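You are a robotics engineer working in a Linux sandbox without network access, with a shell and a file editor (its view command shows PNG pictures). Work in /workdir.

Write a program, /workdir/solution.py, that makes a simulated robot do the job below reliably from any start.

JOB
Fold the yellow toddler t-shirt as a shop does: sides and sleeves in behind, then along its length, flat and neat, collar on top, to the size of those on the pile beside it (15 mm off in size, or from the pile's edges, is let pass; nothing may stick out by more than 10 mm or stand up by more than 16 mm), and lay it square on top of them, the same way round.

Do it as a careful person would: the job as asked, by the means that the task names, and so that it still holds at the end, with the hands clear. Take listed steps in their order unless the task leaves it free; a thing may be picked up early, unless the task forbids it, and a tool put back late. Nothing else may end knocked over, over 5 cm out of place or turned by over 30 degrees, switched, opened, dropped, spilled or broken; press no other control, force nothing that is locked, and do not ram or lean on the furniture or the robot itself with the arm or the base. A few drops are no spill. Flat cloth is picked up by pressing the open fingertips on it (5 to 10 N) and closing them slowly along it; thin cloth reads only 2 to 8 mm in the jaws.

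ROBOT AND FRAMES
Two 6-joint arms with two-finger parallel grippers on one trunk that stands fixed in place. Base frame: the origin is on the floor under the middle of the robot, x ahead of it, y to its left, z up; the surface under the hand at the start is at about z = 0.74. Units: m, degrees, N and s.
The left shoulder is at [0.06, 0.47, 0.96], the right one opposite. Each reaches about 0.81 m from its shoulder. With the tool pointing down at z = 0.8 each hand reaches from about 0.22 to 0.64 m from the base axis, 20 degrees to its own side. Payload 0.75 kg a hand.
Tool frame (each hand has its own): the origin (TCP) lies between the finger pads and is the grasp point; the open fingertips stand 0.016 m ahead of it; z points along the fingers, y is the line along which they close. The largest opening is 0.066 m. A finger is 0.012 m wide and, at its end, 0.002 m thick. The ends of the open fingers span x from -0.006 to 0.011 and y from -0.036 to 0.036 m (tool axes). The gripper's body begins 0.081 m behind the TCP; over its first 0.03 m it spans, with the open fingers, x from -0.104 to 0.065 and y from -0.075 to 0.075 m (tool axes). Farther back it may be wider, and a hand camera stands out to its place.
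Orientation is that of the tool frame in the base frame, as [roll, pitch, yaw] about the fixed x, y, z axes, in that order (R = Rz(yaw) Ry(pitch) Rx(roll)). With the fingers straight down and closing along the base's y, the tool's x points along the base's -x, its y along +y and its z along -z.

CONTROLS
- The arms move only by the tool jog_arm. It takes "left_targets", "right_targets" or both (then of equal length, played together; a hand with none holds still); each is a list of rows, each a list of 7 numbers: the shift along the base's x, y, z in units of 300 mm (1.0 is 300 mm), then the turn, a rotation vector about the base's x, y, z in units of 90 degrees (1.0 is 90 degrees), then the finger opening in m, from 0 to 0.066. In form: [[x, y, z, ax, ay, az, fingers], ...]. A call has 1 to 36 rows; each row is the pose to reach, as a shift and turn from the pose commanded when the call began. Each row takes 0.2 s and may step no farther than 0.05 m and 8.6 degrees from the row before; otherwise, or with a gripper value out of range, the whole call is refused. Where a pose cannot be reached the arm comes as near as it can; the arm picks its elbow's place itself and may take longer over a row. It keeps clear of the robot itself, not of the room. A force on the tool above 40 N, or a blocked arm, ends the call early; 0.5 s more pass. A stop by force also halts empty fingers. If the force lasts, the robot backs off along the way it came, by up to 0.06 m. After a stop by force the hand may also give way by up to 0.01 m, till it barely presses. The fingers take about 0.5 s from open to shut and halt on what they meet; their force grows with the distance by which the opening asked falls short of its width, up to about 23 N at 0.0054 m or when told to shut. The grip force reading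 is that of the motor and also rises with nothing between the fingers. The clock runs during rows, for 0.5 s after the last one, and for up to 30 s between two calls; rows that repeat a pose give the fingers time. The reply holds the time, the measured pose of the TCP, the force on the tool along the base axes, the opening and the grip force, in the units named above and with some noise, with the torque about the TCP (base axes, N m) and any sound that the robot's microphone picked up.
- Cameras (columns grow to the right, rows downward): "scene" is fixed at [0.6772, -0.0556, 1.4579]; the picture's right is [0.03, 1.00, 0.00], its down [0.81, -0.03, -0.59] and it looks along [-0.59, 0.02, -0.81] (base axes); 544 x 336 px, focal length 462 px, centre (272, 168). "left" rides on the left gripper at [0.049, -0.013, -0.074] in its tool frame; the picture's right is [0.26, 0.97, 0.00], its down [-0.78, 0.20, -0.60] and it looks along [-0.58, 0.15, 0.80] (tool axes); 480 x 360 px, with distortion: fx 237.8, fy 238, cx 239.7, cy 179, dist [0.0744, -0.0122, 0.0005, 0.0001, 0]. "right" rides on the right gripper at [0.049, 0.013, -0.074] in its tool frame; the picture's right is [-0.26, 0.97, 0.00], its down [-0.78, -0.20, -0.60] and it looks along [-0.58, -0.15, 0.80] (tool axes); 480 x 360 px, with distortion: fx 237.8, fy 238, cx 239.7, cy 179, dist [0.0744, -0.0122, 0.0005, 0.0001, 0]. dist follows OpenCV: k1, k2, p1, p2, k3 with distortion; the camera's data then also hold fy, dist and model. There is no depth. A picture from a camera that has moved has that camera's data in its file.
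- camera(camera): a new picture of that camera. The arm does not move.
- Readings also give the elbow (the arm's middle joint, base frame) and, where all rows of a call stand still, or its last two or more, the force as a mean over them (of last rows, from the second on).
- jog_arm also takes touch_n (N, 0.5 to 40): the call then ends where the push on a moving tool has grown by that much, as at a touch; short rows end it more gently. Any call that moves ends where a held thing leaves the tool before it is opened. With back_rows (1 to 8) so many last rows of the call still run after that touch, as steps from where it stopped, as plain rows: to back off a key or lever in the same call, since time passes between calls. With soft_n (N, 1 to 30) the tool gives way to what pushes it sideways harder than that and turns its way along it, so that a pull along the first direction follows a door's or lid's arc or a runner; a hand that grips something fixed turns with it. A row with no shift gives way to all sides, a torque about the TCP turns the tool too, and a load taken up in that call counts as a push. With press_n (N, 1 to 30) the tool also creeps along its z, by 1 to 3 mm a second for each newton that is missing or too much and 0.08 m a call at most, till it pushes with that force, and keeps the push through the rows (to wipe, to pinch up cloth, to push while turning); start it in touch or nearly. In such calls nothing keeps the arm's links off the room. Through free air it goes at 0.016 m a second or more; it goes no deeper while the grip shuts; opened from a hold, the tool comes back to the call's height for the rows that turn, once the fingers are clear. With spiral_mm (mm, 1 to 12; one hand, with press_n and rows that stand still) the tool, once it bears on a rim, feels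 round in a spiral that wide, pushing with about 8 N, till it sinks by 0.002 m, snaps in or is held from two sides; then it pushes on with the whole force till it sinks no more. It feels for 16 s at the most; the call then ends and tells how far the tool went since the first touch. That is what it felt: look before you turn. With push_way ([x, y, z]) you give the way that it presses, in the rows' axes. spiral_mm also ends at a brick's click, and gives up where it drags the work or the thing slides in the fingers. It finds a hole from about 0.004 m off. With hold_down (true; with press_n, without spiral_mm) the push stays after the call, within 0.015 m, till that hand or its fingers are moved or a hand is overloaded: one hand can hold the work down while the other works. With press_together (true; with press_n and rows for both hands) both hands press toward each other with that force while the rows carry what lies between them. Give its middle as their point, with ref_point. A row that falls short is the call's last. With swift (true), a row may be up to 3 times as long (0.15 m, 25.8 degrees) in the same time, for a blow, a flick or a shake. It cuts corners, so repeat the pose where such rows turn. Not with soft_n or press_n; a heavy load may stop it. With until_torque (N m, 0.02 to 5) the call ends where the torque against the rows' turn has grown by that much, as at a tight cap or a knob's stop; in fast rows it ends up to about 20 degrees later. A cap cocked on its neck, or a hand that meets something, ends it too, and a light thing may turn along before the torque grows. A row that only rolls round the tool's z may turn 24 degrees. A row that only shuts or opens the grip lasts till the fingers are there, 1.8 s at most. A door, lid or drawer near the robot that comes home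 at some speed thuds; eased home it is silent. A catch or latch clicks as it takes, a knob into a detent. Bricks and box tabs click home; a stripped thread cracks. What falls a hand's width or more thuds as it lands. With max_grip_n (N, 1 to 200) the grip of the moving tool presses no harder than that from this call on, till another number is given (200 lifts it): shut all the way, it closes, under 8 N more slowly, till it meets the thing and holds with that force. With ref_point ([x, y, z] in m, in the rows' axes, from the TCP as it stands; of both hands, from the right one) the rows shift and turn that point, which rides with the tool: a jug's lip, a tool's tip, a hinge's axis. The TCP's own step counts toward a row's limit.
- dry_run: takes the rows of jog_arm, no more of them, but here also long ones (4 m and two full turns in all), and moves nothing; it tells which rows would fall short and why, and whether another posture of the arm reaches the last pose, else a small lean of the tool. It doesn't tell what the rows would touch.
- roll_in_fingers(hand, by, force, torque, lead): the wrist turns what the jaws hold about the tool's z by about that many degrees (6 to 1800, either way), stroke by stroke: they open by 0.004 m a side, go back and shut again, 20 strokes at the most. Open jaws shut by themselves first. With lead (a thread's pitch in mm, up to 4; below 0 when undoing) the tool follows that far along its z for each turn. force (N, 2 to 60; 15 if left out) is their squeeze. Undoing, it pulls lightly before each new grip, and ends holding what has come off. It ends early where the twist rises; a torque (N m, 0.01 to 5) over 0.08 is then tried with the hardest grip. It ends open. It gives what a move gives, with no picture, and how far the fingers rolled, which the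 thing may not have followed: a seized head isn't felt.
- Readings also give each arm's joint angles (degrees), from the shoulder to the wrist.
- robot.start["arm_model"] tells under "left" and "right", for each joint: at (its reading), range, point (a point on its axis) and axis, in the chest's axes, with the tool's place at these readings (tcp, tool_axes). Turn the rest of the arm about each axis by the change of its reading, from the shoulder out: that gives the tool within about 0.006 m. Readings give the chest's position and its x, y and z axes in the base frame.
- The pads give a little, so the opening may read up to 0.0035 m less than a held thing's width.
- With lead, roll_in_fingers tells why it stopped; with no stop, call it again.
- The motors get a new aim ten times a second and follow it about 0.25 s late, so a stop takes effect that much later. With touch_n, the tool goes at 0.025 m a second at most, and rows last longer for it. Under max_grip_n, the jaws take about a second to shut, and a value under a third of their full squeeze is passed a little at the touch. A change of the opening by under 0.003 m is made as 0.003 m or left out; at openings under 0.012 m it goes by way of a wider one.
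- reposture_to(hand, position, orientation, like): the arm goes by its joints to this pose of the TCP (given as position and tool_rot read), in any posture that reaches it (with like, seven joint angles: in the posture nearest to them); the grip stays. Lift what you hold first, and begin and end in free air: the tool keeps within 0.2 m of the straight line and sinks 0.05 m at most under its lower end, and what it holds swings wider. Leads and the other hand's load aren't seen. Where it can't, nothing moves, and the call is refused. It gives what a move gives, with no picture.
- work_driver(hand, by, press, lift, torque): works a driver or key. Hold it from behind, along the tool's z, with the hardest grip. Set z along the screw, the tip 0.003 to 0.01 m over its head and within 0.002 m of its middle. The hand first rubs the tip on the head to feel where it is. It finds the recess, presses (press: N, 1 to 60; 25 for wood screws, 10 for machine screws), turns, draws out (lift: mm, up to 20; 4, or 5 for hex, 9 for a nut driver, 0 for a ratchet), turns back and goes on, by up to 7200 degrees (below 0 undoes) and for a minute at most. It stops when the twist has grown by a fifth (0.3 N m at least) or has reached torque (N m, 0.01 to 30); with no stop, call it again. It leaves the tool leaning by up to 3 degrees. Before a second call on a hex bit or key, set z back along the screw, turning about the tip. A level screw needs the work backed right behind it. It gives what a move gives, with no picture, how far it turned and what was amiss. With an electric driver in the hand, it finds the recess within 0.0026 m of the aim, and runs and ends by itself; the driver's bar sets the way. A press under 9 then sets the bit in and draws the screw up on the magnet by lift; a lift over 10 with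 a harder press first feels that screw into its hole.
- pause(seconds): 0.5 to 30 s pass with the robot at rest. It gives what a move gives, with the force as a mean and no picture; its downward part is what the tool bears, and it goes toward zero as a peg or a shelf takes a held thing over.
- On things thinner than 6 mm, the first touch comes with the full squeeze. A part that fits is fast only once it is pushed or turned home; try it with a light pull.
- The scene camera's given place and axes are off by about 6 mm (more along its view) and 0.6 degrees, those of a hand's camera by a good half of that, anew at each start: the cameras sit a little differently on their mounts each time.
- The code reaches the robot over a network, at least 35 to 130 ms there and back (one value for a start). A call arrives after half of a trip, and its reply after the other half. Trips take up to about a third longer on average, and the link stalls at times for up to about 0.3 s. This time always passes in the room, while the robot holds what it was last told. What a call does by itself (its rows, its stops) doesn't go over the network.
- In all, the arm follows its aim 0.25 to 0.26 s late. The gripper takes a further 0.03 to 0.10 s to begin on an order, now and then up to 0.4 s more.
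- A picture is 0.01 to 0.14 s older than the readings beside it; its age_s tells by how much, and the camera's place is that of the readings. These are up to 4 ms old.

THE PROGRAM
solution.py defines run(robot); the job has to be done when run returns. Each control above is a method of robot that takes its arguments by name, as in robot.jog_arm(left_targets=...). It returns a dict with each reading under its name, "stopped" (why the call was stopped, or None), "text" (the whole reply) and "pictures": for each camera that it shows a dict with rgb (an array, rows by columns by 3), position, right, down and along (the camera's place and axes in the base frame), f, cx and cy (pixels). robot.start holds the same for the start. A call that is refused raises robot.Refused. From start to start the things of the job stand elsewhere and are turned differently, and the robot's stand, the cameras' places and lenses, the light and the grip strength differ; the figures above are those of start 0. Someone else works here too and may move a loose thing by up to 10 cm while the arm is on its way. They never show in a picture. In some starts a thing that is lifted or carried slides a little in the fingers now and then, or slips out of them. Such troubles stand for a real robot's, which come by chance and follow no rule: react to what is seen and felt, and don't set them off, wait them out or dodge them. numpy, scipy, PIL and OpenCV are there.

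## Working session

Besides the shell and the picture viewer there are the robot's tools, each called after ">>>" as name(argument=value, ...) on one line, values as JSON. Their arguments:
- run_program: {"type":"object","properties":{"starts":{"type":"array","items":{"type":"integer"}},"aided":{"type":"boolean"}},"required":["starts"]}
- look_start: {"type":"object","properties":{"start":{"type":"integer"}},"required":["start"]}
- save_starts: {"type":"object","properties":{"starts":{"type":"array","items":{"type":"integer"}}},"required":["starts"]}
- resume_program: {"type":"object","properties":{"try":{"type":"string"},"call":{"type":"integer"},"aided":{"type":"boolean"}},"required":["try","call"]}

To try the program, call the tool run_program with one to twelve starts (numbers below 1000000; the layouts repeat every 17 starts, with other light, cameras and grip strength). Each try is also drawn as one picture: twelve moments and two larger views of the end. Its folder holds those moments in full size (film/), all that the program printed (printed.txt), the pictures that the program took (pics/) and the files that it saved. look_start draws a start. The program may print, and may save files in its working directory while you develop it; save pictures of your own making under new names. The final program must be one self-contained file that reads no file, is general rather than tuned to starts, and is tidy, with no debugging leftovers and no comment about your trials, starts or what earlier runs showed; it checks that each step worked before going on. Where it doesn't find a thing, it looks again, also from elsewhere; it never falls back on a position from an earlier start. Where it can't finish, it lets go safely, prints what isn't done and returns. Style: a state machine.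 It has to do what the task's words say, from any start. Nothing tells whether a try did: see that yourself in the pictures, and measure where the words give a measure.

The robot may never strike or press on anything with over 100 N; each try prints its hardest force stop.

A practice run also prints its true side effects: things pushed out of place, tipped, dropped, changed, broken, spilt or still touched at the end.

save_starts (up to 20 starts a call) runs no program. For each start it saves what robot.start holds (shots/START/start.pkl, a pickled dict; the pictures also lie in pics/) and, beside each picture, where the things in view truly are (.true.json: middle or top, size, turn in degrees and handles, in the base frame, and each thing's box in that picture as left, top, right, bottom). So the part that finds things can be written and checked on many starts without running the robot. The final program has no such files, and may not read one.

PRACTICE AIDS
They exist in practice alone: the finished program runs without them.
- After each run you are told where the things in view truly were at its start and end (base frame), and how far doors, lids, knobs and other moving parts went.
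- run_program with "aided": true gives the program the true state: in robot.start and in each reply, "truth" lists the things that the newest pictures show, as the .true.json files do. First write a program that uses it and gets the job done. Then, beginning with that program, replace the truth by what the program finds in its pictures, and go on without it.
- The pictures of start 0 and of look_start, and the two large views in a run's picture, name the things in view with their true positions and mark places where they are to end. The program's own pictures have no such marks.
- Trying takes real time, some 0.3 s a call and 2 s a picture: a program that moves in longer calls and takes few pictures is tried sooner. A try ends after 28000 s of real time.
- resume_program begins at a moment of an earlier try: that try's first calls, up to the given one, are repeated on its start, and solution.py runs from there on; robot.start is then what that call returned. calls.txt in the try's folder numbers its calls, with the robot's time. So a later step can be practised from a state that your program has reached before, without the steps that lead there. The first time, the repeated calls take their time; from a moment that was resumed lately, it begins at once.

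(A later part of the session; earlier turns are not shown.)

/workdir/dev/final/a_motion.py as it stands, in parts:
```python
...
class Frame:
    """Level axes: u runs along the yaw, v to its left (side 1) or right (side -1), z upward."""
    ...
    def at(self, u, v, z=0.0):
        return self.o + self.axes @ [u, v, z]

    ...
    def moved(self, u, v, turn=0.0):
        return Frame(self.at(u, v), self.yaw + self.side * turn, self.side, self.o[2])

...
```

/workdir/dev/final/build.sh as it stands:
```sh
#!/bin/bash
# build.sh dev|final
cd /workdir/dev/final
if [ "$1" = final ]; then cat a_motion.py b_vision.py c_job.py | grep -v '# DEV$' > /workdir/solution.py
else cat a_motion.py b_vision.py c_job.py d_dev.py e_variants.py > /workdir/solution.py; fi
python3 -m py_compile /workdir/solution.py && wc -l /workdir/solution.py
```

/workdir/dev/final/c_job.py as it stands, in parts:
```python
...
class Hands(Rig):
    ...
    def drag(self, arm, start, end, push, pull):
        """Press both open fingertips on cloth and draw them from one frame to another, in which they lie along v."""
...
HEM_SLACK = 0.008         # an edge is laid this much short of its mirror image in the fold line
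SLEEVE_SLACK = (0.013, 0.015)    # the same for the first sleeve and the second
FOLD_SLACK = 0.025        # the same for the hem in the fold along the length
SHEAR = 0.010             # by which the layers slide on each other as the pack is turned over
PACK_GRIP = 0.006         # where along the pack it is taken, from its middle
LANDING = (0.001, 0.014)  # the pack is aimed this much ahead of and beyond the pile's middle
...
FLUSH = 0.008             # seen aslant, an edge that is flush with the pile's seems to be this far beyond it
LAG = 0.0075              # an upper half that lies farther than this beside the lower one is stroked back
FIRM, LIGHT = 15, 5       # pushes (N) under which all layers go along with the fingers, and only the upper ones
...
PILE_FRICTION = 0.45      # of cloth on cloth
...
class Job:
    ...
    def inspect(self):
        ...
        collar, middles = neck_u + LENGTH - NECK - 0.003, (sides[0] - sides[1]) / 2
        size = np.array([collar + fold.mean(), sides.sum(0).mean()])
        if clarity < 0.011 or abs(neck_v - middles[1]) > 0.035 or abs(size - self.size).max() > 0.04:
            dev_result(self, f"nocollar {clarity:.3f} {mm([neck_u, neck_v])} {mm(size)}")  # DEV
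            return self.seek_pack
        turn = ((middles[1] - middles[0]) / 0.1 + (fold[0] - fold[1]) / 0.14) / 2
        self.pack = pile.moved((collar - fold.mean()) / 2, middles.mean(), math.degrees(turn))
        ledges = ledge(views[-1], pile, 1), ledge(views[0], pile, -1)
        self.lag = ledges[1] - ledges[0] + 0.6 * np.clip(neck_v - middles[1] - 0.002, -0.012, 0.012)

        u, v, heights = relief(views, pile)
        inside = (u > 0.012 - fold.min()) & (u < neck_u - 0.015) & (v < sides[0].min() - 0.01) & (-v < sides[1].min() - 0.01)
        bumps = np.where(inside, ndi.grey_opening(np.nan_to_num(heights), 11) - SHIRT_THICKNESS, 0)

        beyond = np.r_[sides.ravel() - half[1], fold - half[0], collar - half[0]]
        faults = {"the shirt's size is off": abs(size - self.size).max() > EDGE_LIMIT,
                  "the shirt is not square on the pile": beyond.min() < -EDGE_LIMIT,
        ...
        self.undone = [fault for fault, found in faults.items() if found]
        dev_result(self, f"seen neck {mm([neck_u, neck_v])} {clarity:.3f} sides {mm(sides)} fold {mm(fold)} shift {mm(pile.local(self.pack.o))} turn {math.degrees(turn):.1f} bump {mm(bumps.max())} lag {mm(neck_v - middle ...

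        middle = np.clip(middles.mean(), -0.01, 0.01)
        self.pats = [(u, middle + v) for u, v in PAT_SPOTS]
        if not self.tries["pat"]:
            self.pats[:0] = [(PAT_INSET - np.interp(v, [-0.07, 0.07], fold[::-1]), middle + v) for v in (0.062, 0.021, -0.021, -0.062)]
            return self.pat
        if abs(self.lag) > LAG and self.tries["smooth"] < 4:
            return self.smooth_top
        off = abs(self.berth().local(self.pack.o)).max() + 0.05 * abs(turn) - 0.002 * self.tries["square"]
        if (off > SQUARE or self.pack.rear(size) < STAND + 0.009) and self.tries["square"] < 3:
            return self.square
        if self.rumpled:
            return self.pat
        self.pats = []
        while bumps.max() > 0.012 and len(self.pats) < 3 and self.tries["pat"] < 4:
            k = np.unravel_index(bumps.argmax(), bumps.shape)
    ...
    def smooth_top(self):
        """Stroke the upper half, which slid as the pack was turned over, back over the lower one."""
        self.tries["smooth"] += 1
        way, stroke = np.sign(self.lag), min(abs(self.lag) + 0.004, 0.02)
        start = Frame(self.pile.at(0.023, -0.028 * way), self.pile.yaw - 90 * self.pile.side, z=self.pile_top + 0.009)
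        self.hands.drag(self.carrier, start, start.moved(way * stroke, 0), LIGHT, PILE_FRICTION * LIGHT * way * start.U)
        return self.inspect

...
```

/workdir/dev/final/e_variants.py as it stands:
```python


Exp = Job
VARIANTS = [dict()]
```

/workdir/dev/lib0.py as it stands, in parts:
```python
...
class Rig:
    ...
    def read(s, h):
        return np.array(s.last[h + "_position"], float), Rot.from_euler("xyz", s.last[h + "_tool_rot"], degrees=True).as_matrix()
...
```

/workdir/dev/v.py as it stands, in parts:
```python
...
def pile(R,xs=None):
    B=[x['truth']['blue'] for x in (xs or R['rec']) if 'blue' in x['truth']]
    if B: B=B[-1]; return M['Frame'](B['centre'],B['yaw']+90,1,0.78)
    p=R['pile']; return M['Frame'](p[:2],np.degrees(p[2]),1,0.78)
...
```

View /tmp/a.png

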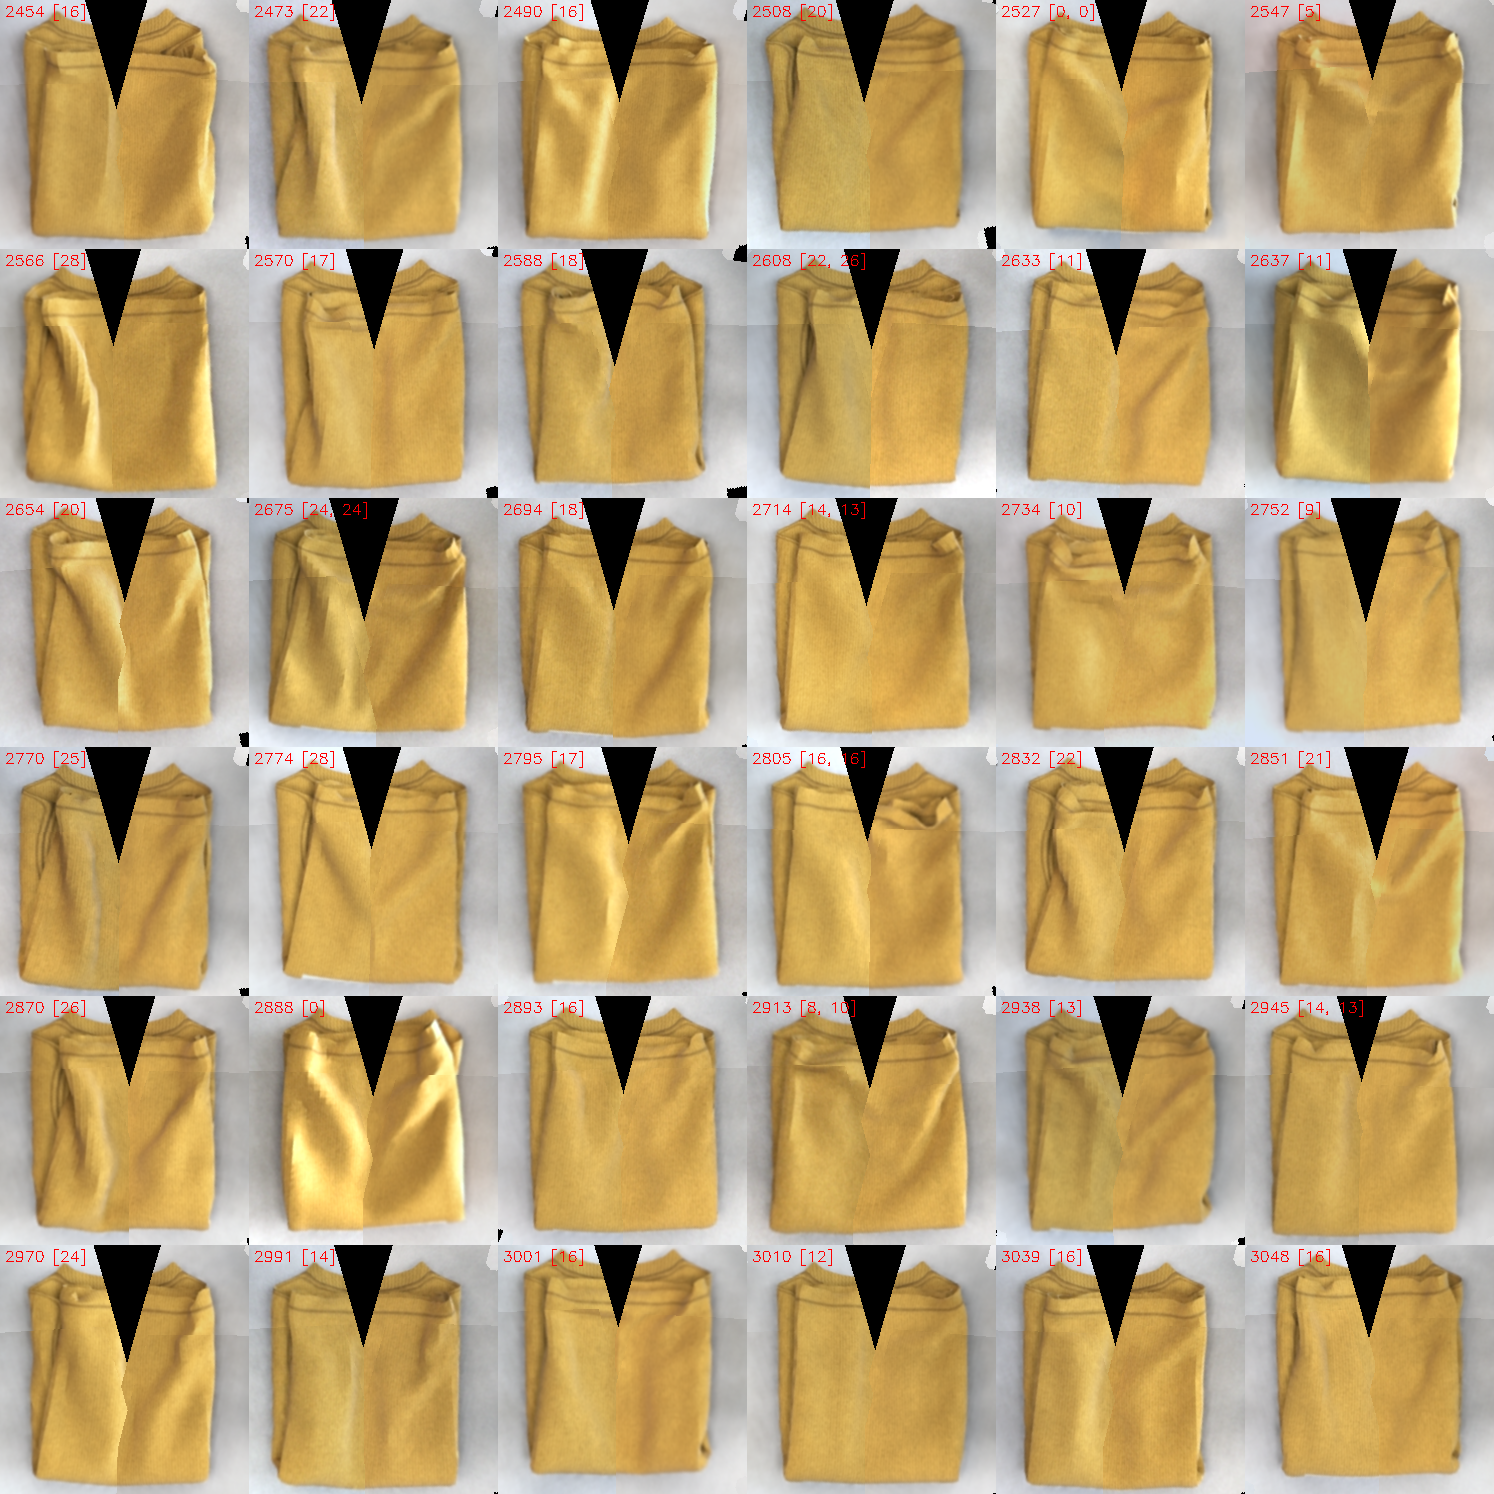

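```bash
cd /workdir/dev; for b in 025 026; do python3 rounds.py $b | awk '/^#/{print; n=0; next} {n++; if(n<=2) print}' | cut -c1-170; done
```

```text
# 2654 L 2 [('0.0056', '2 scoop 8')] [('-52', '37'), ('-64', '16'), ('-76', '-2')] [54, 80, 85, 86, 8] [201, 169]
   sh [5, 3]    t  2.8 lag   0          [[90, 93], [84, 89]]     | c [-9, 3]    u -97 81 v 90 -82 nk 2 top 36 m [5, 5] pat
   sh [3, 4]    t  2.4 lag  -2          [[92, 94], [82, 87]]     | c [-10, 5]   u -100 81 v 93 -82 nk 2 top 28 m [5, 5] squ [-7, -5] -2.4 [-9, -1, 1]
# 2675 L 6 [('0.0055', '-10 scoop 4')] [('-60', '34'), ('-72', '28'), ('-84', '19'), ('-96', '7'), ('-101', '-2')] [87, 82, 80, 93, 11] [192, 185]
   sh [-8, -9]  t  8.6 lag   0          [[84, 96], [116, 100]]   | c [-23, -11] u -117 74 v 102 -113 nk -2 top 35 m [0, 5] pat
   sh [-12, -9] t  7.8 lag   0          [[84, 96], [114, 102]]   | c [-26, -12] u -120 66 v 102 -116 nk -2 top 28 m [0, 5] squ [18, 9] -7.9 [19, 7, 0]
# 2694 L 8 [('0.0074', '2 scoop 8')] [('-57', '30'), ('-69', '12'), ('-79', '-5')] [76, 79, 82, 97, 9] [196, 177]
   sh [9, -2]   t  3.9 lag   3          [[86, 93], [93, 92]]     | c [-4, 3]    u -88 87 v 99 -84 nk 5 top 51 m [-2, 5] pat
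   sh [7, -2]   t  3.5 lag   2          [[86, 93], [93, 94]]     | c [-6, 0]    u -92 87 v 94 -87 nk 3 top 30 m [-2, 5] squ [6, 13] -3.5 [8, 11, 0]
# 2714 L 11 [('0.0080', '2 scoop 8')] [('-56', '4'), ('-59', '0')] [70, 77, 95, 94, 15] [200, 177]
   sh [7, 0]    t -0.6 lag   3          [[89, 92], [89, 92]]     | c [-5, -1]   u -89 86 v 86 -90 nk 0 top 48 m [1, -4] pat
   sh [3, -1]   t -1.2 lag  -2          [[89, 89], [90, 94]]     | c [-8, -3]   u -95 85 v 86 -91 nk -5 top 28 m [1, -4] 
# 2734 L 14 [('0.0074', '2 scoop 8')] [('-53', '11'), ('-62', '0')] [67, 79, 89, 92, 12] [195, 172]
   sh [1, 5]    t  2.0 lag   8          [[91, 113], [89, 93]]    | c [-8, 7]    u -95 79 v 112 -86 nk 17 top 59 m [0, -3] pat
   sh [-1, 5]   t  2.8 lag   8          [[90, 112], [87, 93]]    | c [-11, 5]   u -99 82 v 96 -88 nk 16 top 31 m [0, -3] smo [0, -13] 0.0 [0, -11, 0]
# 2752 L 15 [('0.0074', '2 scoop 8')] [('-49', '-12')] [62, 83, 90, 82, 9] [197, 165]
   sh [6, 2]    t -3.3 lag   7          [[84, 90], [79, 86]]     | c [-6, 2]    u -86 89 v 85 -73 nk 8 top 62 m [0, -7] pat
   sh [3, 4]    t -2.2 lag  12          [[86, 91], [77, 85]]     | c [-10, 1]   u -97 78 v 89 -73 nk 12 top 28 m [0, -7] smo [6, -17] 0.0 [6, -15, 0]
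# 2770 L 16 [('0.0067', '2 scoop 8')] [('-56', '37'), ('-68', '23'), ('-80', '6'), ('-84', '1')] [83, 90, 74, 89, 9] [203, 177]
   sh [-1, -5]  t  3.6 lag   3          [[89, 96], [102, 102]]   | c [-14, -2]  u -103 76 v 94 -98 nk -3 top 35 m [-3, 4] pat
   sh [-3, -4]  t  3.1 lag   2          [[90, 96], [101, 102]]   | c [-15, -3]  u -106 75 v 95 -98 nk -2 top 31 m [-3, 4] squ [7, 7] -3.2 [9, 7, 0]
# 2774 L 3 [('0.0057', '2 scoop 8')] [('-52', '16'), ('-64', '0')] [60, 74, 83, 101, 15] [199, 170]
   sh [14, 7]   t -2.8 lag  -3          [[93, 96], [72, 90]]     | c [3, 8]     u -79 94 v 94 -87 nk -3 top 47 m [0, -3] pat
   sh [11, 7]   t -2.4 lag  -4          [[92, 96], [72, 89]]     | c [1, 8]     u -89 89 v 93 -87 nk -3 top 27 m [0, -3] squ [-11, -13] 2.4 [-14, -11, 0]
# 2795 L 7 [('0.0075', '2 scoop 8')] [('-56', '-9')] [69, 85, 91, 90, 9] [200, 177]
   sh [2, 3]    t  1.4 lag   7          [[89, 97], [87, 87]]     | c [-11, 3]   u -99 77 v 95 -85 nk 9 top 55 m [1, -3] pat
   sh [-1, 3]   t  0.7 lag   5          [[88, 96], [85, 88]]     | c [-13, 2]   u -101 74 v 98 -86 nk 8 top 29 m [1, -3] smo [3, -9] 0.0 [3, -6, -1]
# 2805 L 0 [('0.0082', '2 scoop 8')] [('-55', '28'), ('-67', '9'), ('-74', '0')] [71, 78, 91, 96, 11] [200, 175]
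   sh [2, 1]    t  1.3 lag  -1          [[88, 98], [90, 94]]     | c [-10, 0]   u -103 76 v 96 -93 nk 0 top 46 m [-5, 0] pat
   sh [-1, 1]   t  1.4 lag  -2          [[87, 99], [90, 94]]     | c [-13, -1]  u -105 75 v 97 -94 nk 1 top 29 m [-5, 0] pat
# 2832 L 10 [('0.0066', '2 scoop 8')] [('-55', '20'), ('-67', '5'), ('-71', '-1')] [83, 83, 76, 93, 9] [199, 177]
   sh [1, 1]    t  4.4 lag   7          [[86, 104], [93, 91]]    | c [-10, 3]   u -103 80 v 108 -88 nk 13 top 48 m [0, -3] pat
   sh [-1, 0]   t  5.5 lag   6          [[85, 104], [95, 92]]    | c [-12, 1]   u -105 79 v 106 -95 nk 12 top 28 m [0, -3] smo [-4, -10] 0.0 [-5, -8, 0]
# 2851 L 12 [('0.0065', '2 scoop 8')] [('-55', '19'), ('-67', '1')] [74, 77, 82, 88, 13] [201, 176]
   sh [3, 5]    t  0.8 lag   3          [[89, 99], [82, 87]]     | c [-9, 5]    u -97 78 v 100 -80 nk 6 top 47 m [-2, -4] pat
   sh [1, 2]    t  1.1 lag   2          [[86, 94], [83, 89]]     | c [-12, 3]   u -100 71 v 96 -89 nk 3 top 31 m [-2, -4] 
# 2870 L 14 [('0.0063', '6 scoop 8')] [('-53', '26'), ('-65', '12'), ('-75', '0')] [75, 81, 77, 90, 11] [198, 172]
   sh [-2, -1]  t  6.2 lag   7 [0, 0]   [[82, 97], [93, 89]]     | c [-14, 1]   u -109 75 v 97 -87 nk 10 top 45 m [1, -2] pat
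   sh [-4, -1]  t  6.8 lag   6 [0, 0]   [[81, 97], [94, 90]]     | c [-17, 0]   u -112 74 v 95 -92 nk 10 top 33 m [1, -2] squ [7, 5] -9.0 [7, 2, 0]
# 2888 L 15 [('0.0073', '6 scoop 8')] [('-53', '1')] [70, 82, 80, 80, 7] [193, 172]
   sh [5, 4]    t -3.5 lag  20 [0, 20]  [[93, 96], [80, 92]]     | c [-8, 9]    u -86 90 v 92 -91 nk 21 top 59 m [0, -4] pat
   sh [1, 4]    t -3.2 lag  20 [0, 20]  [[93, 96], [81, 92]]     | c [-12, 8]   u -100 86 v 93 -93 nk 20 top 29 m [0, -4] smo [6, -19] 0.0 [8, -17, 0]
# 2893 L 3 [('0.0065', '6 scoop 8')] [('-54', '20'), ('-66', '2')] [69, 76, 86, 97, 12] [200, 174]
   sh [11, 4]   t -5.9 lag   0 [0, 8]   [[95, 93], [80, 93]]     | c [1, 5]     u -88 98 v 98 -100 nk -2 top 53 m [0, -3] pat
   sh [9, 4]    t -4.9 lag  -1 [0, 6]   [[95, 93], [79, 92]]     | c [-3, 4]    u -98 87 v 96 -100 nk -1 top 29 m [0, -3] squ [-9, -11] 4.9 [-13, -10, 0]
# 2913 L 6 [('0.0066', '1 scoop 4')] [('-59', '34'), ('-71', '23'), ('-83', '12'), ('-91', '4')] [80, 83, 92, 89, 9] [198, 184]
   sh [-7, -4]  t  6.7 lag   8 [0, 10]  [[86, 101], [110, 93]]   | c [-20, 2]   u -108 71 v 103 -96 nk 16 top 52 m [-1, 12] pat
   sh [-10, -4] t  7.5 lag   7 [0, 8]   [[84, 103], [108, 94]]   | c [-24, -1]  u -112 74 v 106 -103 nk 14 top 30 m [-2, 9] smo [-5, -16] 0.0 [-6, -12, 0]
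# 2938 L 14 [('0.0076', '6 scoop 8')] [('-52', '18'), ('-64', '4'), ('-67', '1')] [74, 76, 88, 91, 13] [196, 170]
   sh [1, -1]   t  3.3 lag   7 [0, 8]   [[83, 94], [93, 89]]     | c [-11, 0]   u -95 75 v 94 -87 nk 9 top 53 m [2, -2] pat
   sh [-2, -1]  t  3.6 lag   4 [0, 7]   [[83, 94], [91, 89]]     | c [-14, -2]  u -99 73 v 90 -91 nk 6 top 29 m [2, -2] smo [0, -13] 0.0 [-1, -8, 0]
# 2945 L 4 [('0.0074', '6 scoop 8')] [('-52', '4'), ('-55', '0')] [75, 77, 86, 88, 10] [202, 170]
   sh [0, 9]    t  1.7 lag   8 [0, 10]  [[90, 97], [79, 74]]     | c [-10, 10]  u -95 83 v 101 -73 nk 20 top 48 m [5, 3] pat
   sh [-7, 10]  t  2.9 lag   7 [0, 8]   [[90, 101], [78, 74]]    | c [-18, 10]  u -104 76 v 104 -76 nk 23 top 29 m [6, 4] smo [3, -17] 0.0 [5, -13, 0]
# 2970 L 12 [('0.0079', '6 scoop 8')] [('-51', '12'), ('-61', '1')] [76, 72, 78, 91, 9] [197, 169]
   sh [2, 3]    t  0.3 lag   4 [5, 0]   [[85, 91], [80, 83]]     | c [-12, 3]   u -100 87 v 80 -79 nk 4 top 43 m [-3, -2] pat
   sh [-1, 2]   t -0.1 lag   1 [5, 0]   [[85, 91], [80, 87]]     | c [-14, 2]   u -102 75 v 90 -80 nk 2 top 30 m [-3, -2] 
# 2991 L 16 [('0.0074', '6 scoop 8')] [('-55', '34'), ('-67', '18'), ('-79', '-1')] [80, 88, 84, 85, 10] [202, 176]
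   sh [6, -3]   t  0.1 lag   0 [0, 0]   [[87, 97], [95, 101]]    | c [-6, -1]   u -91 84 v 95 -95 nk -2 top 46 m [-5, 5] pat
   sh [3, -3]   t -0.3 lag   0 [0, 0]   [[85, 100], [94, 101]]   | c [-8, -1]   u -93 91 v 85 -94 nk -1 top 31 m [-5, 5] pat
# 3001 L 9 [('0.0078', '6 scoop 8')] [('-52', '1')] [77, 79, 83, 91, 11] [201, 170]
   sh [-2, 10]  t  6.7 lag  15 [0, 10]  [[92, 106], [83, 74]]    | c [-13, 10]  u -103 74 v 108 -78 nk 30 top 62 m [10, 0] pat
   sh [-4, 9]   t  6.6 lag  12 [0, 7]   [[91, 103], [83, 74]]    | c [-16, 8]   u -109 78 v 106 -88 nk 28 top 34 m [10, 1] smo [-3, -18] 0.0 [-5, -20, 0]
# 3010 L 1 [('0.0079', '6 scoop 8')] [('-53', '11'), ('-62', '-1')] [73, 80, 84, 86, 11] [199, 173]
   sh [12, 2]   t -6.1 lag  10 [0, 10]  [[91, 84], [76, 89]]     | c [0, 6]     u -81 103 v 89 -95 nk 6 top 56 m [-3, 0] pat
   sh [10, 4]   t -5.7 lag   4 [0, 7]   [[90, 88], [73, 88]]     | c [-3, 6]    u -92 91 v 89 -95 nk 5 top 29 m [-3, 0] smo [4, -13] 0.0 [6, -11, 0]
# 3039 L 13 [('0.0072', '6 scoop 8')] [('-52', '29'), ('-64', '6'), ('-68', '4'), ('-71', '2')] [69, 72, 85, 95, 12] [202, 169]
   sh [1, 6]    t  0.0 lag  -1 [0, 5]   [[93, 99], [84, 86]]     | c [-11, 6]   u -92 79 v 100 -80 nk 4 top 46 m [-1, 5] pat
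   sh [-1, 6]   t  0.6 lag  -3 [0, 5]   [[93, 102], [84, 86]]    | c [-14, 5]   u -98 79 v 101 -81 nk 5 top 32 m [-1, 5] squ [5, -9] -0.6 [6, -10, 0]
# 3048 L 5 [('0.0075', '6 scoop 8')] [('-53', '20'), ('-65', '0')] [72, 88, 84, 84, 5] [199, 172]
   sh [10, 8]   t  3.9 lag   4 [0, 8]   [[97, 111], [88, 89]]    | c [-4, 8]    u -85 76 v 108 -84 nk 12 top 73 m [2, -2] pat
   sh [4, 8]    t  1.8 lag   2 [0, 7]   [[96, 113], [90, 88]]    | c [-8, 7]    u -89 89 v 95 -80 nk 14 top 34 m [2, -2] smo [-1, -12] 0.0 [-2, -10, 0]
```

```bash
cd /workdir/dev/final; cp c_job.py /tmp/c_job_026.py; python3 - <<'E'
s=open('c_job.py').read()
def rep(a,b):
    global s
    assert s.count(a)==1,a
    s=s.replace(a,b)
rep("SLEEVE_SLACK = (0.013, 0.015)","SLEEVE_SLACK = (0.014, 0.015)")
rep("SHEAR = 0.010  ","SHEAR = 0.015  ")
rep("PACK_GRIP = 0.006","PACK_GRIP = 0.004")
rep("LAG = 0.0075              # an upper","LAG = 0.005               # an upper")
rep("self.lag = ledges[1] - ledges[0] + 0.6 * np.clip(neck_v - middles[1] - 0.002, -0.012, 0.012)",
    "self.lag = max(ledges[1], neck_v - middles[1]) - ledges[0] - 0.002")
rep('''        if abs(self.lag) > LAG and self.tries["smooth"] < 4:
''','''        if self.lag > LAG + 0.003 * self.tries["square"] and self.tries["smooth"] < 3 and self.tries["square"] < 2:
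''')
rep('''        way, stroke = np.sign(self.lag), min(abs(self.lag) + 0.004, 0.02)
        start = Frame(self.pile.at(0.023, -0.028 * way), self.pile.yaw - 90 * self.pile.side, z=self.pile_top + 0.009)
        self.hands.drag(self.carrier, start, start.moved(way * stroke, 0), LIGHT, PILE_FRICTION * LIGHT * way * start.U)
''','''        stroke = min(1.3 * self.lag, 0.017) + 0.003
        start = Frame(self.pile.at(0.02, stroke / 2), self.pile.yaw - 90 * self.pile.side, z=self.pile_top + 0.009)
        self.hands.drag(self.carrier, start, start.moved(stroke, 0), LIGHT, PILE_FRICTION * LIGHT * start.U)
''')
open('c_job.py','w').write(s)
E
./build.sh dev; python3 -c "
L=[14,15,6,9,1,4,5,3,10,16,7,15]
print([3060+17*k+l for k,l in enumerate(L)])"
```

```text
1549 /workdir/solution.py
[3074, 3092, 3100, 3120, 3129, 3149, 3167, 3182, 3206, 3229, 3237, 3262]
```

>>> run_program(starts=[3074,3092,3100,3120,3129,3149,3167,3182,3206,3229,3237,3262], aided=true)

```text
start 3074: the program ran to its end; ended at 274 s after 200 calls; force stops 0; side effects: none; picture: runs/027_start3074/film.png
truly, at the start (base frame, m): yellow toddler t-shirt middle [0.496, 0.034, 0.742], its own corners (two of the hem, then the upper outer ends) [[0.255, -0.047, 0.742], [0.348, 0.24, 0.742], [0.664, 0.222, 0.743], [0.522, -0.217, 0.743]], the middle of its top edge [0.668, -0.022, 0.742], 100% lying open; folded blue t-shirt middle [0.518, -0.357, 0.77], turned -91.0 degrees; folded green t-shirt middle [0.524, -0.364, 0.75], turned -93.0 degrees
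truly, at the end (base frame, m): yellow toddler t-shirt middle [0.505, -0.36, 0.791], its own corners (two of the hem, then the upper outer ends) [[0.602, -0.306, 0.789], [0.587, -0.381, 0.789], [0.528, -0.316, 0.793], [0.526, -0.408, 0.79]], the middle of its top edge [0.603, -0.354, 0.789], 28% lying open; folded blue t-shirt middle [0.518, -0.358, 0.77], turned -91.0 degrees; folded green t-shirt middle [0.524, -0.364, 0.75], turned -93.0 degrees
The shirt lies folded on the pile.

start 3092: the program ran to its end; ended at 259 s after 193 calls; force stops 0; side effects: none; picture: runs/027_start3092/film.png
truly, at the start (base frame, m): yellow toddler t-shirt middle [0.412, -0.064, 0.742], its own corners (two of the hem, then the upper outer ends) [[0.208, -0.216, 0.742], [0.206, 0.086, 0.742], [0.512, 0.167, 0.743], [0.513, -0.29, 0.742]], the middle of its top edge [0.592, -0.063, 0.742], 100% lying open; folded blue t-shirt middle [0.518, -0.367, 0.772], turned -71.0 degrees; folded green t-shirt middle [0.525, -0.366, 0.751], turned -74.0 degrees
truly, at the end (base frame, m): yellow toddler t-shirt middle [0.505, -0.375, 0.791], its own corners (two of the hem, then the upper outer ends) [[0.577, -0.302, 0.789], [0.587, -0.352, 0.79], [0.511, -0.326, 0.794], [0.536, -0.415, 0.789]], the middle of its top edge [0.594, -0.331, 0.788], 27% lying open; folded blue t-shirt middle [0.518, -0.366, 0.77], turned -71.0 degrees; folded green t-shirt middle [0.525, -0.366, 0.75], turned -74.0 degrees
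The shirt lies folded on the pile.

start 3100: the program ran to its end; ended at 256 s after 198 calls; force stops 0; side effects: none; picture: runs/027_start3100/film.png
truly, at the start (base frame, m): yellow toddler t-shirt middle [0.458, 0.035, 0.742], its own corners (two of the hem, then the upper outer ends) [[0.218, -0.048, 0.742], [0.308, 0.239, 0.743], [0.624, 0.224, 0.743], [0.487, -0.215, 0.743]], the middle of its top edge [0.631, -0.019, 0.742], 100% lying open; folded blue t-shirt middle [0.516, -0.366, 0.77], turned -107.0 degrees; folded green t-shirt middle [0.516, -0.375, 0.75], turned -110.0 degrees
truly, at the end (base frame, m): yellow toddler t-shirt middle [0.501, -0.367, 0.791], its own corners (two of the hem, then the upper outer ends) [[0.606, -0.33, 0.79], [0.577, -0.42, 0.79], [0.526, -0.34, 0.79], [0.525, -0.405, 0.788]], the middle of its top edge [0.593, -0.39, 0.787], 29% lying open; folded blue t-shirt middle [0.515, -0.371, 0.77], turned -106.0 degrees; folded green t-shirt middle [0.516, -0.375, 0.75], turned -109.0 degrees
The shirt lies folded on the pile.

start 3120: the program ran to its end; ended at 284 s after 219 calls; force stops 0; side effects: none; picture: runs/027_start3120/film.png
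truly, at the start (base frame, m): yellow toddler t-shirt middle [0.445, 0.024, 0.742], its own corners (two of the hem, then the upper outer ends) [[0.23, -0.113, 0.742], [0.251, 0.188, 0.742], [0.561, 0.246, 0.743], [0.53, -0.213, 0.743]], the middle of its top edge [0.624, 0.011, 0.742], 100% lying open; folded blue t-shirt middle [0.484, -0.399, 0.77], turned -100.0 degrees; folded green t-shirt middle [0.488, -0.406, 0.75], turned -102.0 degrees
truly, at the end (base frame, m): yellow toddler t-shirt middle [0.47, -0.4, 0.79], its own corners (two of the hem, then the upper outer ends) [[0.565, -0.358, 0.789], [0.554, -0.449, 0.79], [0.503, -0.376, 0.79], [0.49, -0.426, 0.785]], the middle of its top edge [0.568, -0.414, 0.786], 30% lying open; folded blue t-shirt middle [0.485, -0.399, 0.77], turned -100.0 degrees; folded green t-shirt middle [0.488, -0.406, 0.75], turned -102.0 degrees
The shirt lies folded on the pile.

start 3129: the program ran to its end; ended at 260 s after 193 calls; force stops 0; side effects: none; picture: runs/027_start3129/film.png
truly, at the start (base frame, m): yellow toddler t-shirt middle [0.439, -0.004, 0.742], its own corners (two of the hem, then the upper outer ends) [[0.238, -0.16, 0.742], [0.23, 0.141, 0.742], [0.533, 0.229, 0.743], [0.546, -0.231, 0.743]], the middle of its top edge [0.619, 0.001, 0.742], 100% lying open; folded blue t-shirt middle [0.45, -0.418, 0.77], turned -73.0 degrees; folded green t-shirt middle [0.457, -0.419, 0.75], turned -76.0 degrees
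truly, at the end (base frame, m): yellow toddler t-shirt middle [0.443, -0.425, 0.791], its own corners (two of the hem, then the upper outer ends) [[0.521, -0.341, 0.791], [0.527, -0.412, 0.791], [0.451, -0.38, 0.792], [0.475, -0.457, 0.789]], the middle of its top edge [0.529, -0.393, 0.789], 28% lying open; folded blue t-shirt middle [0.451, -0.418, 0.77], turned -73.0 degrees; folded green t-shirt middle [0.457, -0.419, 0.75], turned -76.0 degrees
The shirt lies folded on the pile.

start 3149: the program ran to its end; ended at 274 s after 193 calls; force stops 0; side effects: none; picture: runs/027_start3149/film.png
truly, at the start (base frame, m): yellow toddler t-shirt middle [0.423, -0.011, 0.742], its own corners (two of the hem, then the upper outer ends) [[0.243, -0.191, 0.742], [0.198, 0.107, 0.742], [0.488, 0.231, 0.743], [0.557, -0.224, 0.743]], the middle of its top edge [0.601, 0.016, 0.742], 100% lying open; folded blue t-shirt middle [0.375, -0.401, 0.77], turned -79.0 degrees; folded green t-shirt middle [0.382, -0.403, 0.75], turned -82.0 degrees
truly, at the end (base frame, m): yellow toddler t-shirt middle [0.363, -0.405, 0.791], its own corners (two of the hem, then the upper outer ends) [[0.442, -0.324, 0.791], [0.454, -0.425, 0.791], [0.378, -0.358, 0.79], [0.404, -0.416, 0.787]], the middle of its top edge [0.456, -0.389, 0.788], 29% lying open; folded blue t-shirt middle [0.374, -0.401, 0.77], turned -79.0 degrees; folded green t-shirt middle [0.382, -0.403, 0.75], turned -82.0 degrees
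The shirt lies folded on the pile.

start 3167: the program ran to its end; ended at 268 s after 200 calls; force stops 0; side effects: none; picture: runs/027_start3167/film.png
truly, at the start (base frame, m): yellow toddler t-shirt middle [0.424, -0.089, 0.742], its own corners (two of the hem, then the upper outer ends) [[0.198, -0.207, 0.742], [0.244, 0.091, 0.742], [0.558, 0.124, 0.743], [0.489, -0.332, 0.743]], the middle of its top edge [0.602, -0.116, 0.742], 100% lying open; folded blue t-shirt middle [0.434, -0.456, 0.77], turned -96.0 degrees; folded green t-shirt middle [0.438, -0.463, 0.75], turned -98.0 degrees
truly, at the end (base frame, m): yellow toddler t-shirt middle [0.425, -0.453, 0.791], its own corners (two of the hem, then the upper outer ends) [[0.512, -0.435, 0.79], [0.51, -0.483, 0.791], [0.461, -0.42, 0.793], [0.447, -0.499, 0.789]], the middle of its top edge [0.52, -0.465, 0.787], 27% lying open; folded blue t-shirt middle [0.434, -0.457, 0.77], turned -96.0 degrees; folded green t-shirt middle [0.438, -0.464, 0.75], turned -98.0 degrees
The shirt lies folded on the pile.

start 3182: the program ran to its end; ended at 234 s after 181 calls; force stops 0; side effects: none; picture: runs/027_start3182/film.png
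truly, at the start (base frame, m): yellow toddler t-shirt middle [0.436, 0.039, 0.742], its own corners (two of the hem, then the upper outer ends) [[0.209, -0.076, 0.742], [0.258, 0.221, 0.742], [0.573, 0.25, 0.743], [0.498, -0.204, 0.743]], the middle of its top edge [0.613, 0.01, 0.742], 100% lying open; folded blue t-shirt middle [0.5, -0.384, 0.77], turned -70.0 degrees; folded green t-shirt middle [0.508, -0.385, 0.75], turned -73.0 degrees
truly, at the end (base frame, m): yellow toddler t-shirt middle [0.492, -0.388, 0.791], its own corners (two of the hem, then the upper outer ends) [[0.57, -0.323, 0.79], [0.582, -0.38, 0.791], [0.511, -0.345, 0.794], [0.53, -0.424, 0.79]], the middle of its top edge [0.579, -0.355, 0.788], 27% lying open; folded blue t-shirt middle [0.5, -0.384, 0.77], turned -70.0 degrees; folded green t-shirt middle [0.508, -0.385, 0.75], turned -73.0 degrees
The shirt lies folded on the pile.

start 3206: the program ran to its end; ended at 230 s after 165 calls; force stops 0; side effects: none; picture: runs/027_start3206/film.png
truly, at the start (base frame, m): yellow toddler t-shirt middle [0.464, -0.062, 0.742], its own corners (two of the hem, then the upper outer ends) [[0.266, -0.222, 0.742], [0.252, 0.079, 0.742], [0.554, 0.173, 0.743], [0.576, -0.287, 0.743]], the middle of its top edge [0.644, -0.053, 0.742], 100% lying open; folded blue t-shirt middle [0.456, -0.434, 0.77], turned -112.0 degrees; folded green t-shirt middle [0.455, -0.443, 0.75], turned -114.0 degrees
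truly, at the end (base frame, m): yellow toddler t-shirt middle [0.448, -0.432, 0.791], its own corners (two of the hem, then the upper outer ends) [[0.544, -0.415, 0.79], [0.518, -0.491, 0.788], [0.486, -0.415, 0.79], [0.454, -0.473, 0.789]], the middle of its top edge [0.539, -0.467, 0.783], 30% lying open; folded blue t-shirt middle [0.456, -0.434, 0.77], turned -112.0 degrees; folded green t-shirt middle [0.455, -0.443, 0.75], turned -114.0 degrees
The shirt lies folded on the pile.

start 3229: the program ran to its end; ended at 214 s after 152 calls; force stops 0; side effects: none; picture: runs/027_start3229/film.png
truly, at the start (base frame, m): yellow toddler t-shirt middle [0.472, -0.039, 0.742], its own corners (two of the hem, then the upper outer ends) [[0.272, -0.196, 0.742], [0.262, 0.104, 0.743], [0.565, 0.195, 0.743], [0.581, -0.265, 0.743]], the middle of its top edge [0.652, -0.033, 0.742], 100% lying open; folded blue t-shirt middle [0.413, -0.443, 0.77], turned -100.0 degrees; folded green t-shirt middle [0.416, -0.451, 0.75], turned -103.0 degrees
truly, at the end (base frame, m): yellow toddler t-shirt middle [0.403, -0.436, 0.791], its own corners (two of the hem, then the upper outer ends) [[0.501, -0.412, 0.79], [0.482, -0.477, 0.787], [0.436, -0.408, 0.792], [0.418, -0.479, 0.789]], the middle of its top edge [0.498, -0.452, 0.783], 28% lying open; folded blue t-shirt middle [0.413, -0.443, 0.77], turned -100.0 degrees; folded green t-shirt middle [0.416, -0.451, 0.75], turned -103.0 degrees
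The shirt lies folded on the pile.

start 3237: the program ran to its end; ended at 276 s after 189 calls; force stops 0; side effects: none; picture: runs/027_start3237/film.png
truly, at the start (base frame, m): yellow toddler t-shirt middle [0.411, 0.018, 0.742], its own corners (two of the hem, then the upper outer ends) [[0.202, -0.127, 0.742], [0.21, 0.174, 0.742], [0.518, 0.245, 0.743], [0.506, -0.215, 0.743]], the middle of its top edge [0.591, 0.013, 0.742], 100% lying open; folded blue t-shirt middle [0.337, -0.364, 0.77], turned -73.0 degrees; folded green t-shirt middle [0.345, -0.364, 0.75], turned -75.0 degrees
truly, at the end (base frame, m): yellow toddler t-shirt middle [0.322, -0.368, 0.791], its own corners (two of the hem, then the upper outer ends) [[0.398, -0.297, 0.79], [0.413, -0.37, 0.794], [0.33, -0.32, 0.793], [0.354, -0.401, 0.79]], the middle of its top edge [0.414, -0.337, 0.792], 29% lying open; folded blue t-shirt middle [0.338, -0.365, 0.77], turned -73.0 degrees; folded green t-shirt middle [0.345, -0.365, 0.75], turned -75.0 degrees
The shirt lies folded on the pile.

start 3262: the program ran to its end; ended at 302 s after 224 calls; force stops 0; side effects: none; picture: runs/027_start3262/film.png
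truly, at the start (base frame, m): yellow toddler t-shirt middle [0.412, -0.064, 0.742], its own corners (two of the hem, then the upper outer ends) [[0.208, -0.216, 0.742], [0.206, 0.086, 0.742], [0.512, 0.167, 0.743], [0.513, -0.29, 0.742]], the middle of its top edge [0.592, -0.063, 0.742], 100% lying open; folded blue t-shirt middle [0.518, -0.367, 0.772], turned -71.0 degrees; folded green t-shirt middle [0.525, -0.366, 0.751], turned -74.0 degrees
truly, at the end (base frame, m): yellow toddler t-shirt middle [0.502, -0.37, 0.791], its own corners (two of the hem, then the upper outer ends) [[0.578, -0.306, 0.789], [0.582, -0.367, 0.789], [0.508, -0.32, 0.794], [0.545, -0.401, 0.789]], the middle of its top edge [0.593, -0.327, 0.787], 29% lying open; folded blue t-shirt middle [0.518, -0.367, 0.77], turned -71.0 degrees; folded green t-shirt middle [0.525, -0.366, 0.75], turned -74.0 degrees
The shirt lies folded on the pile.
```

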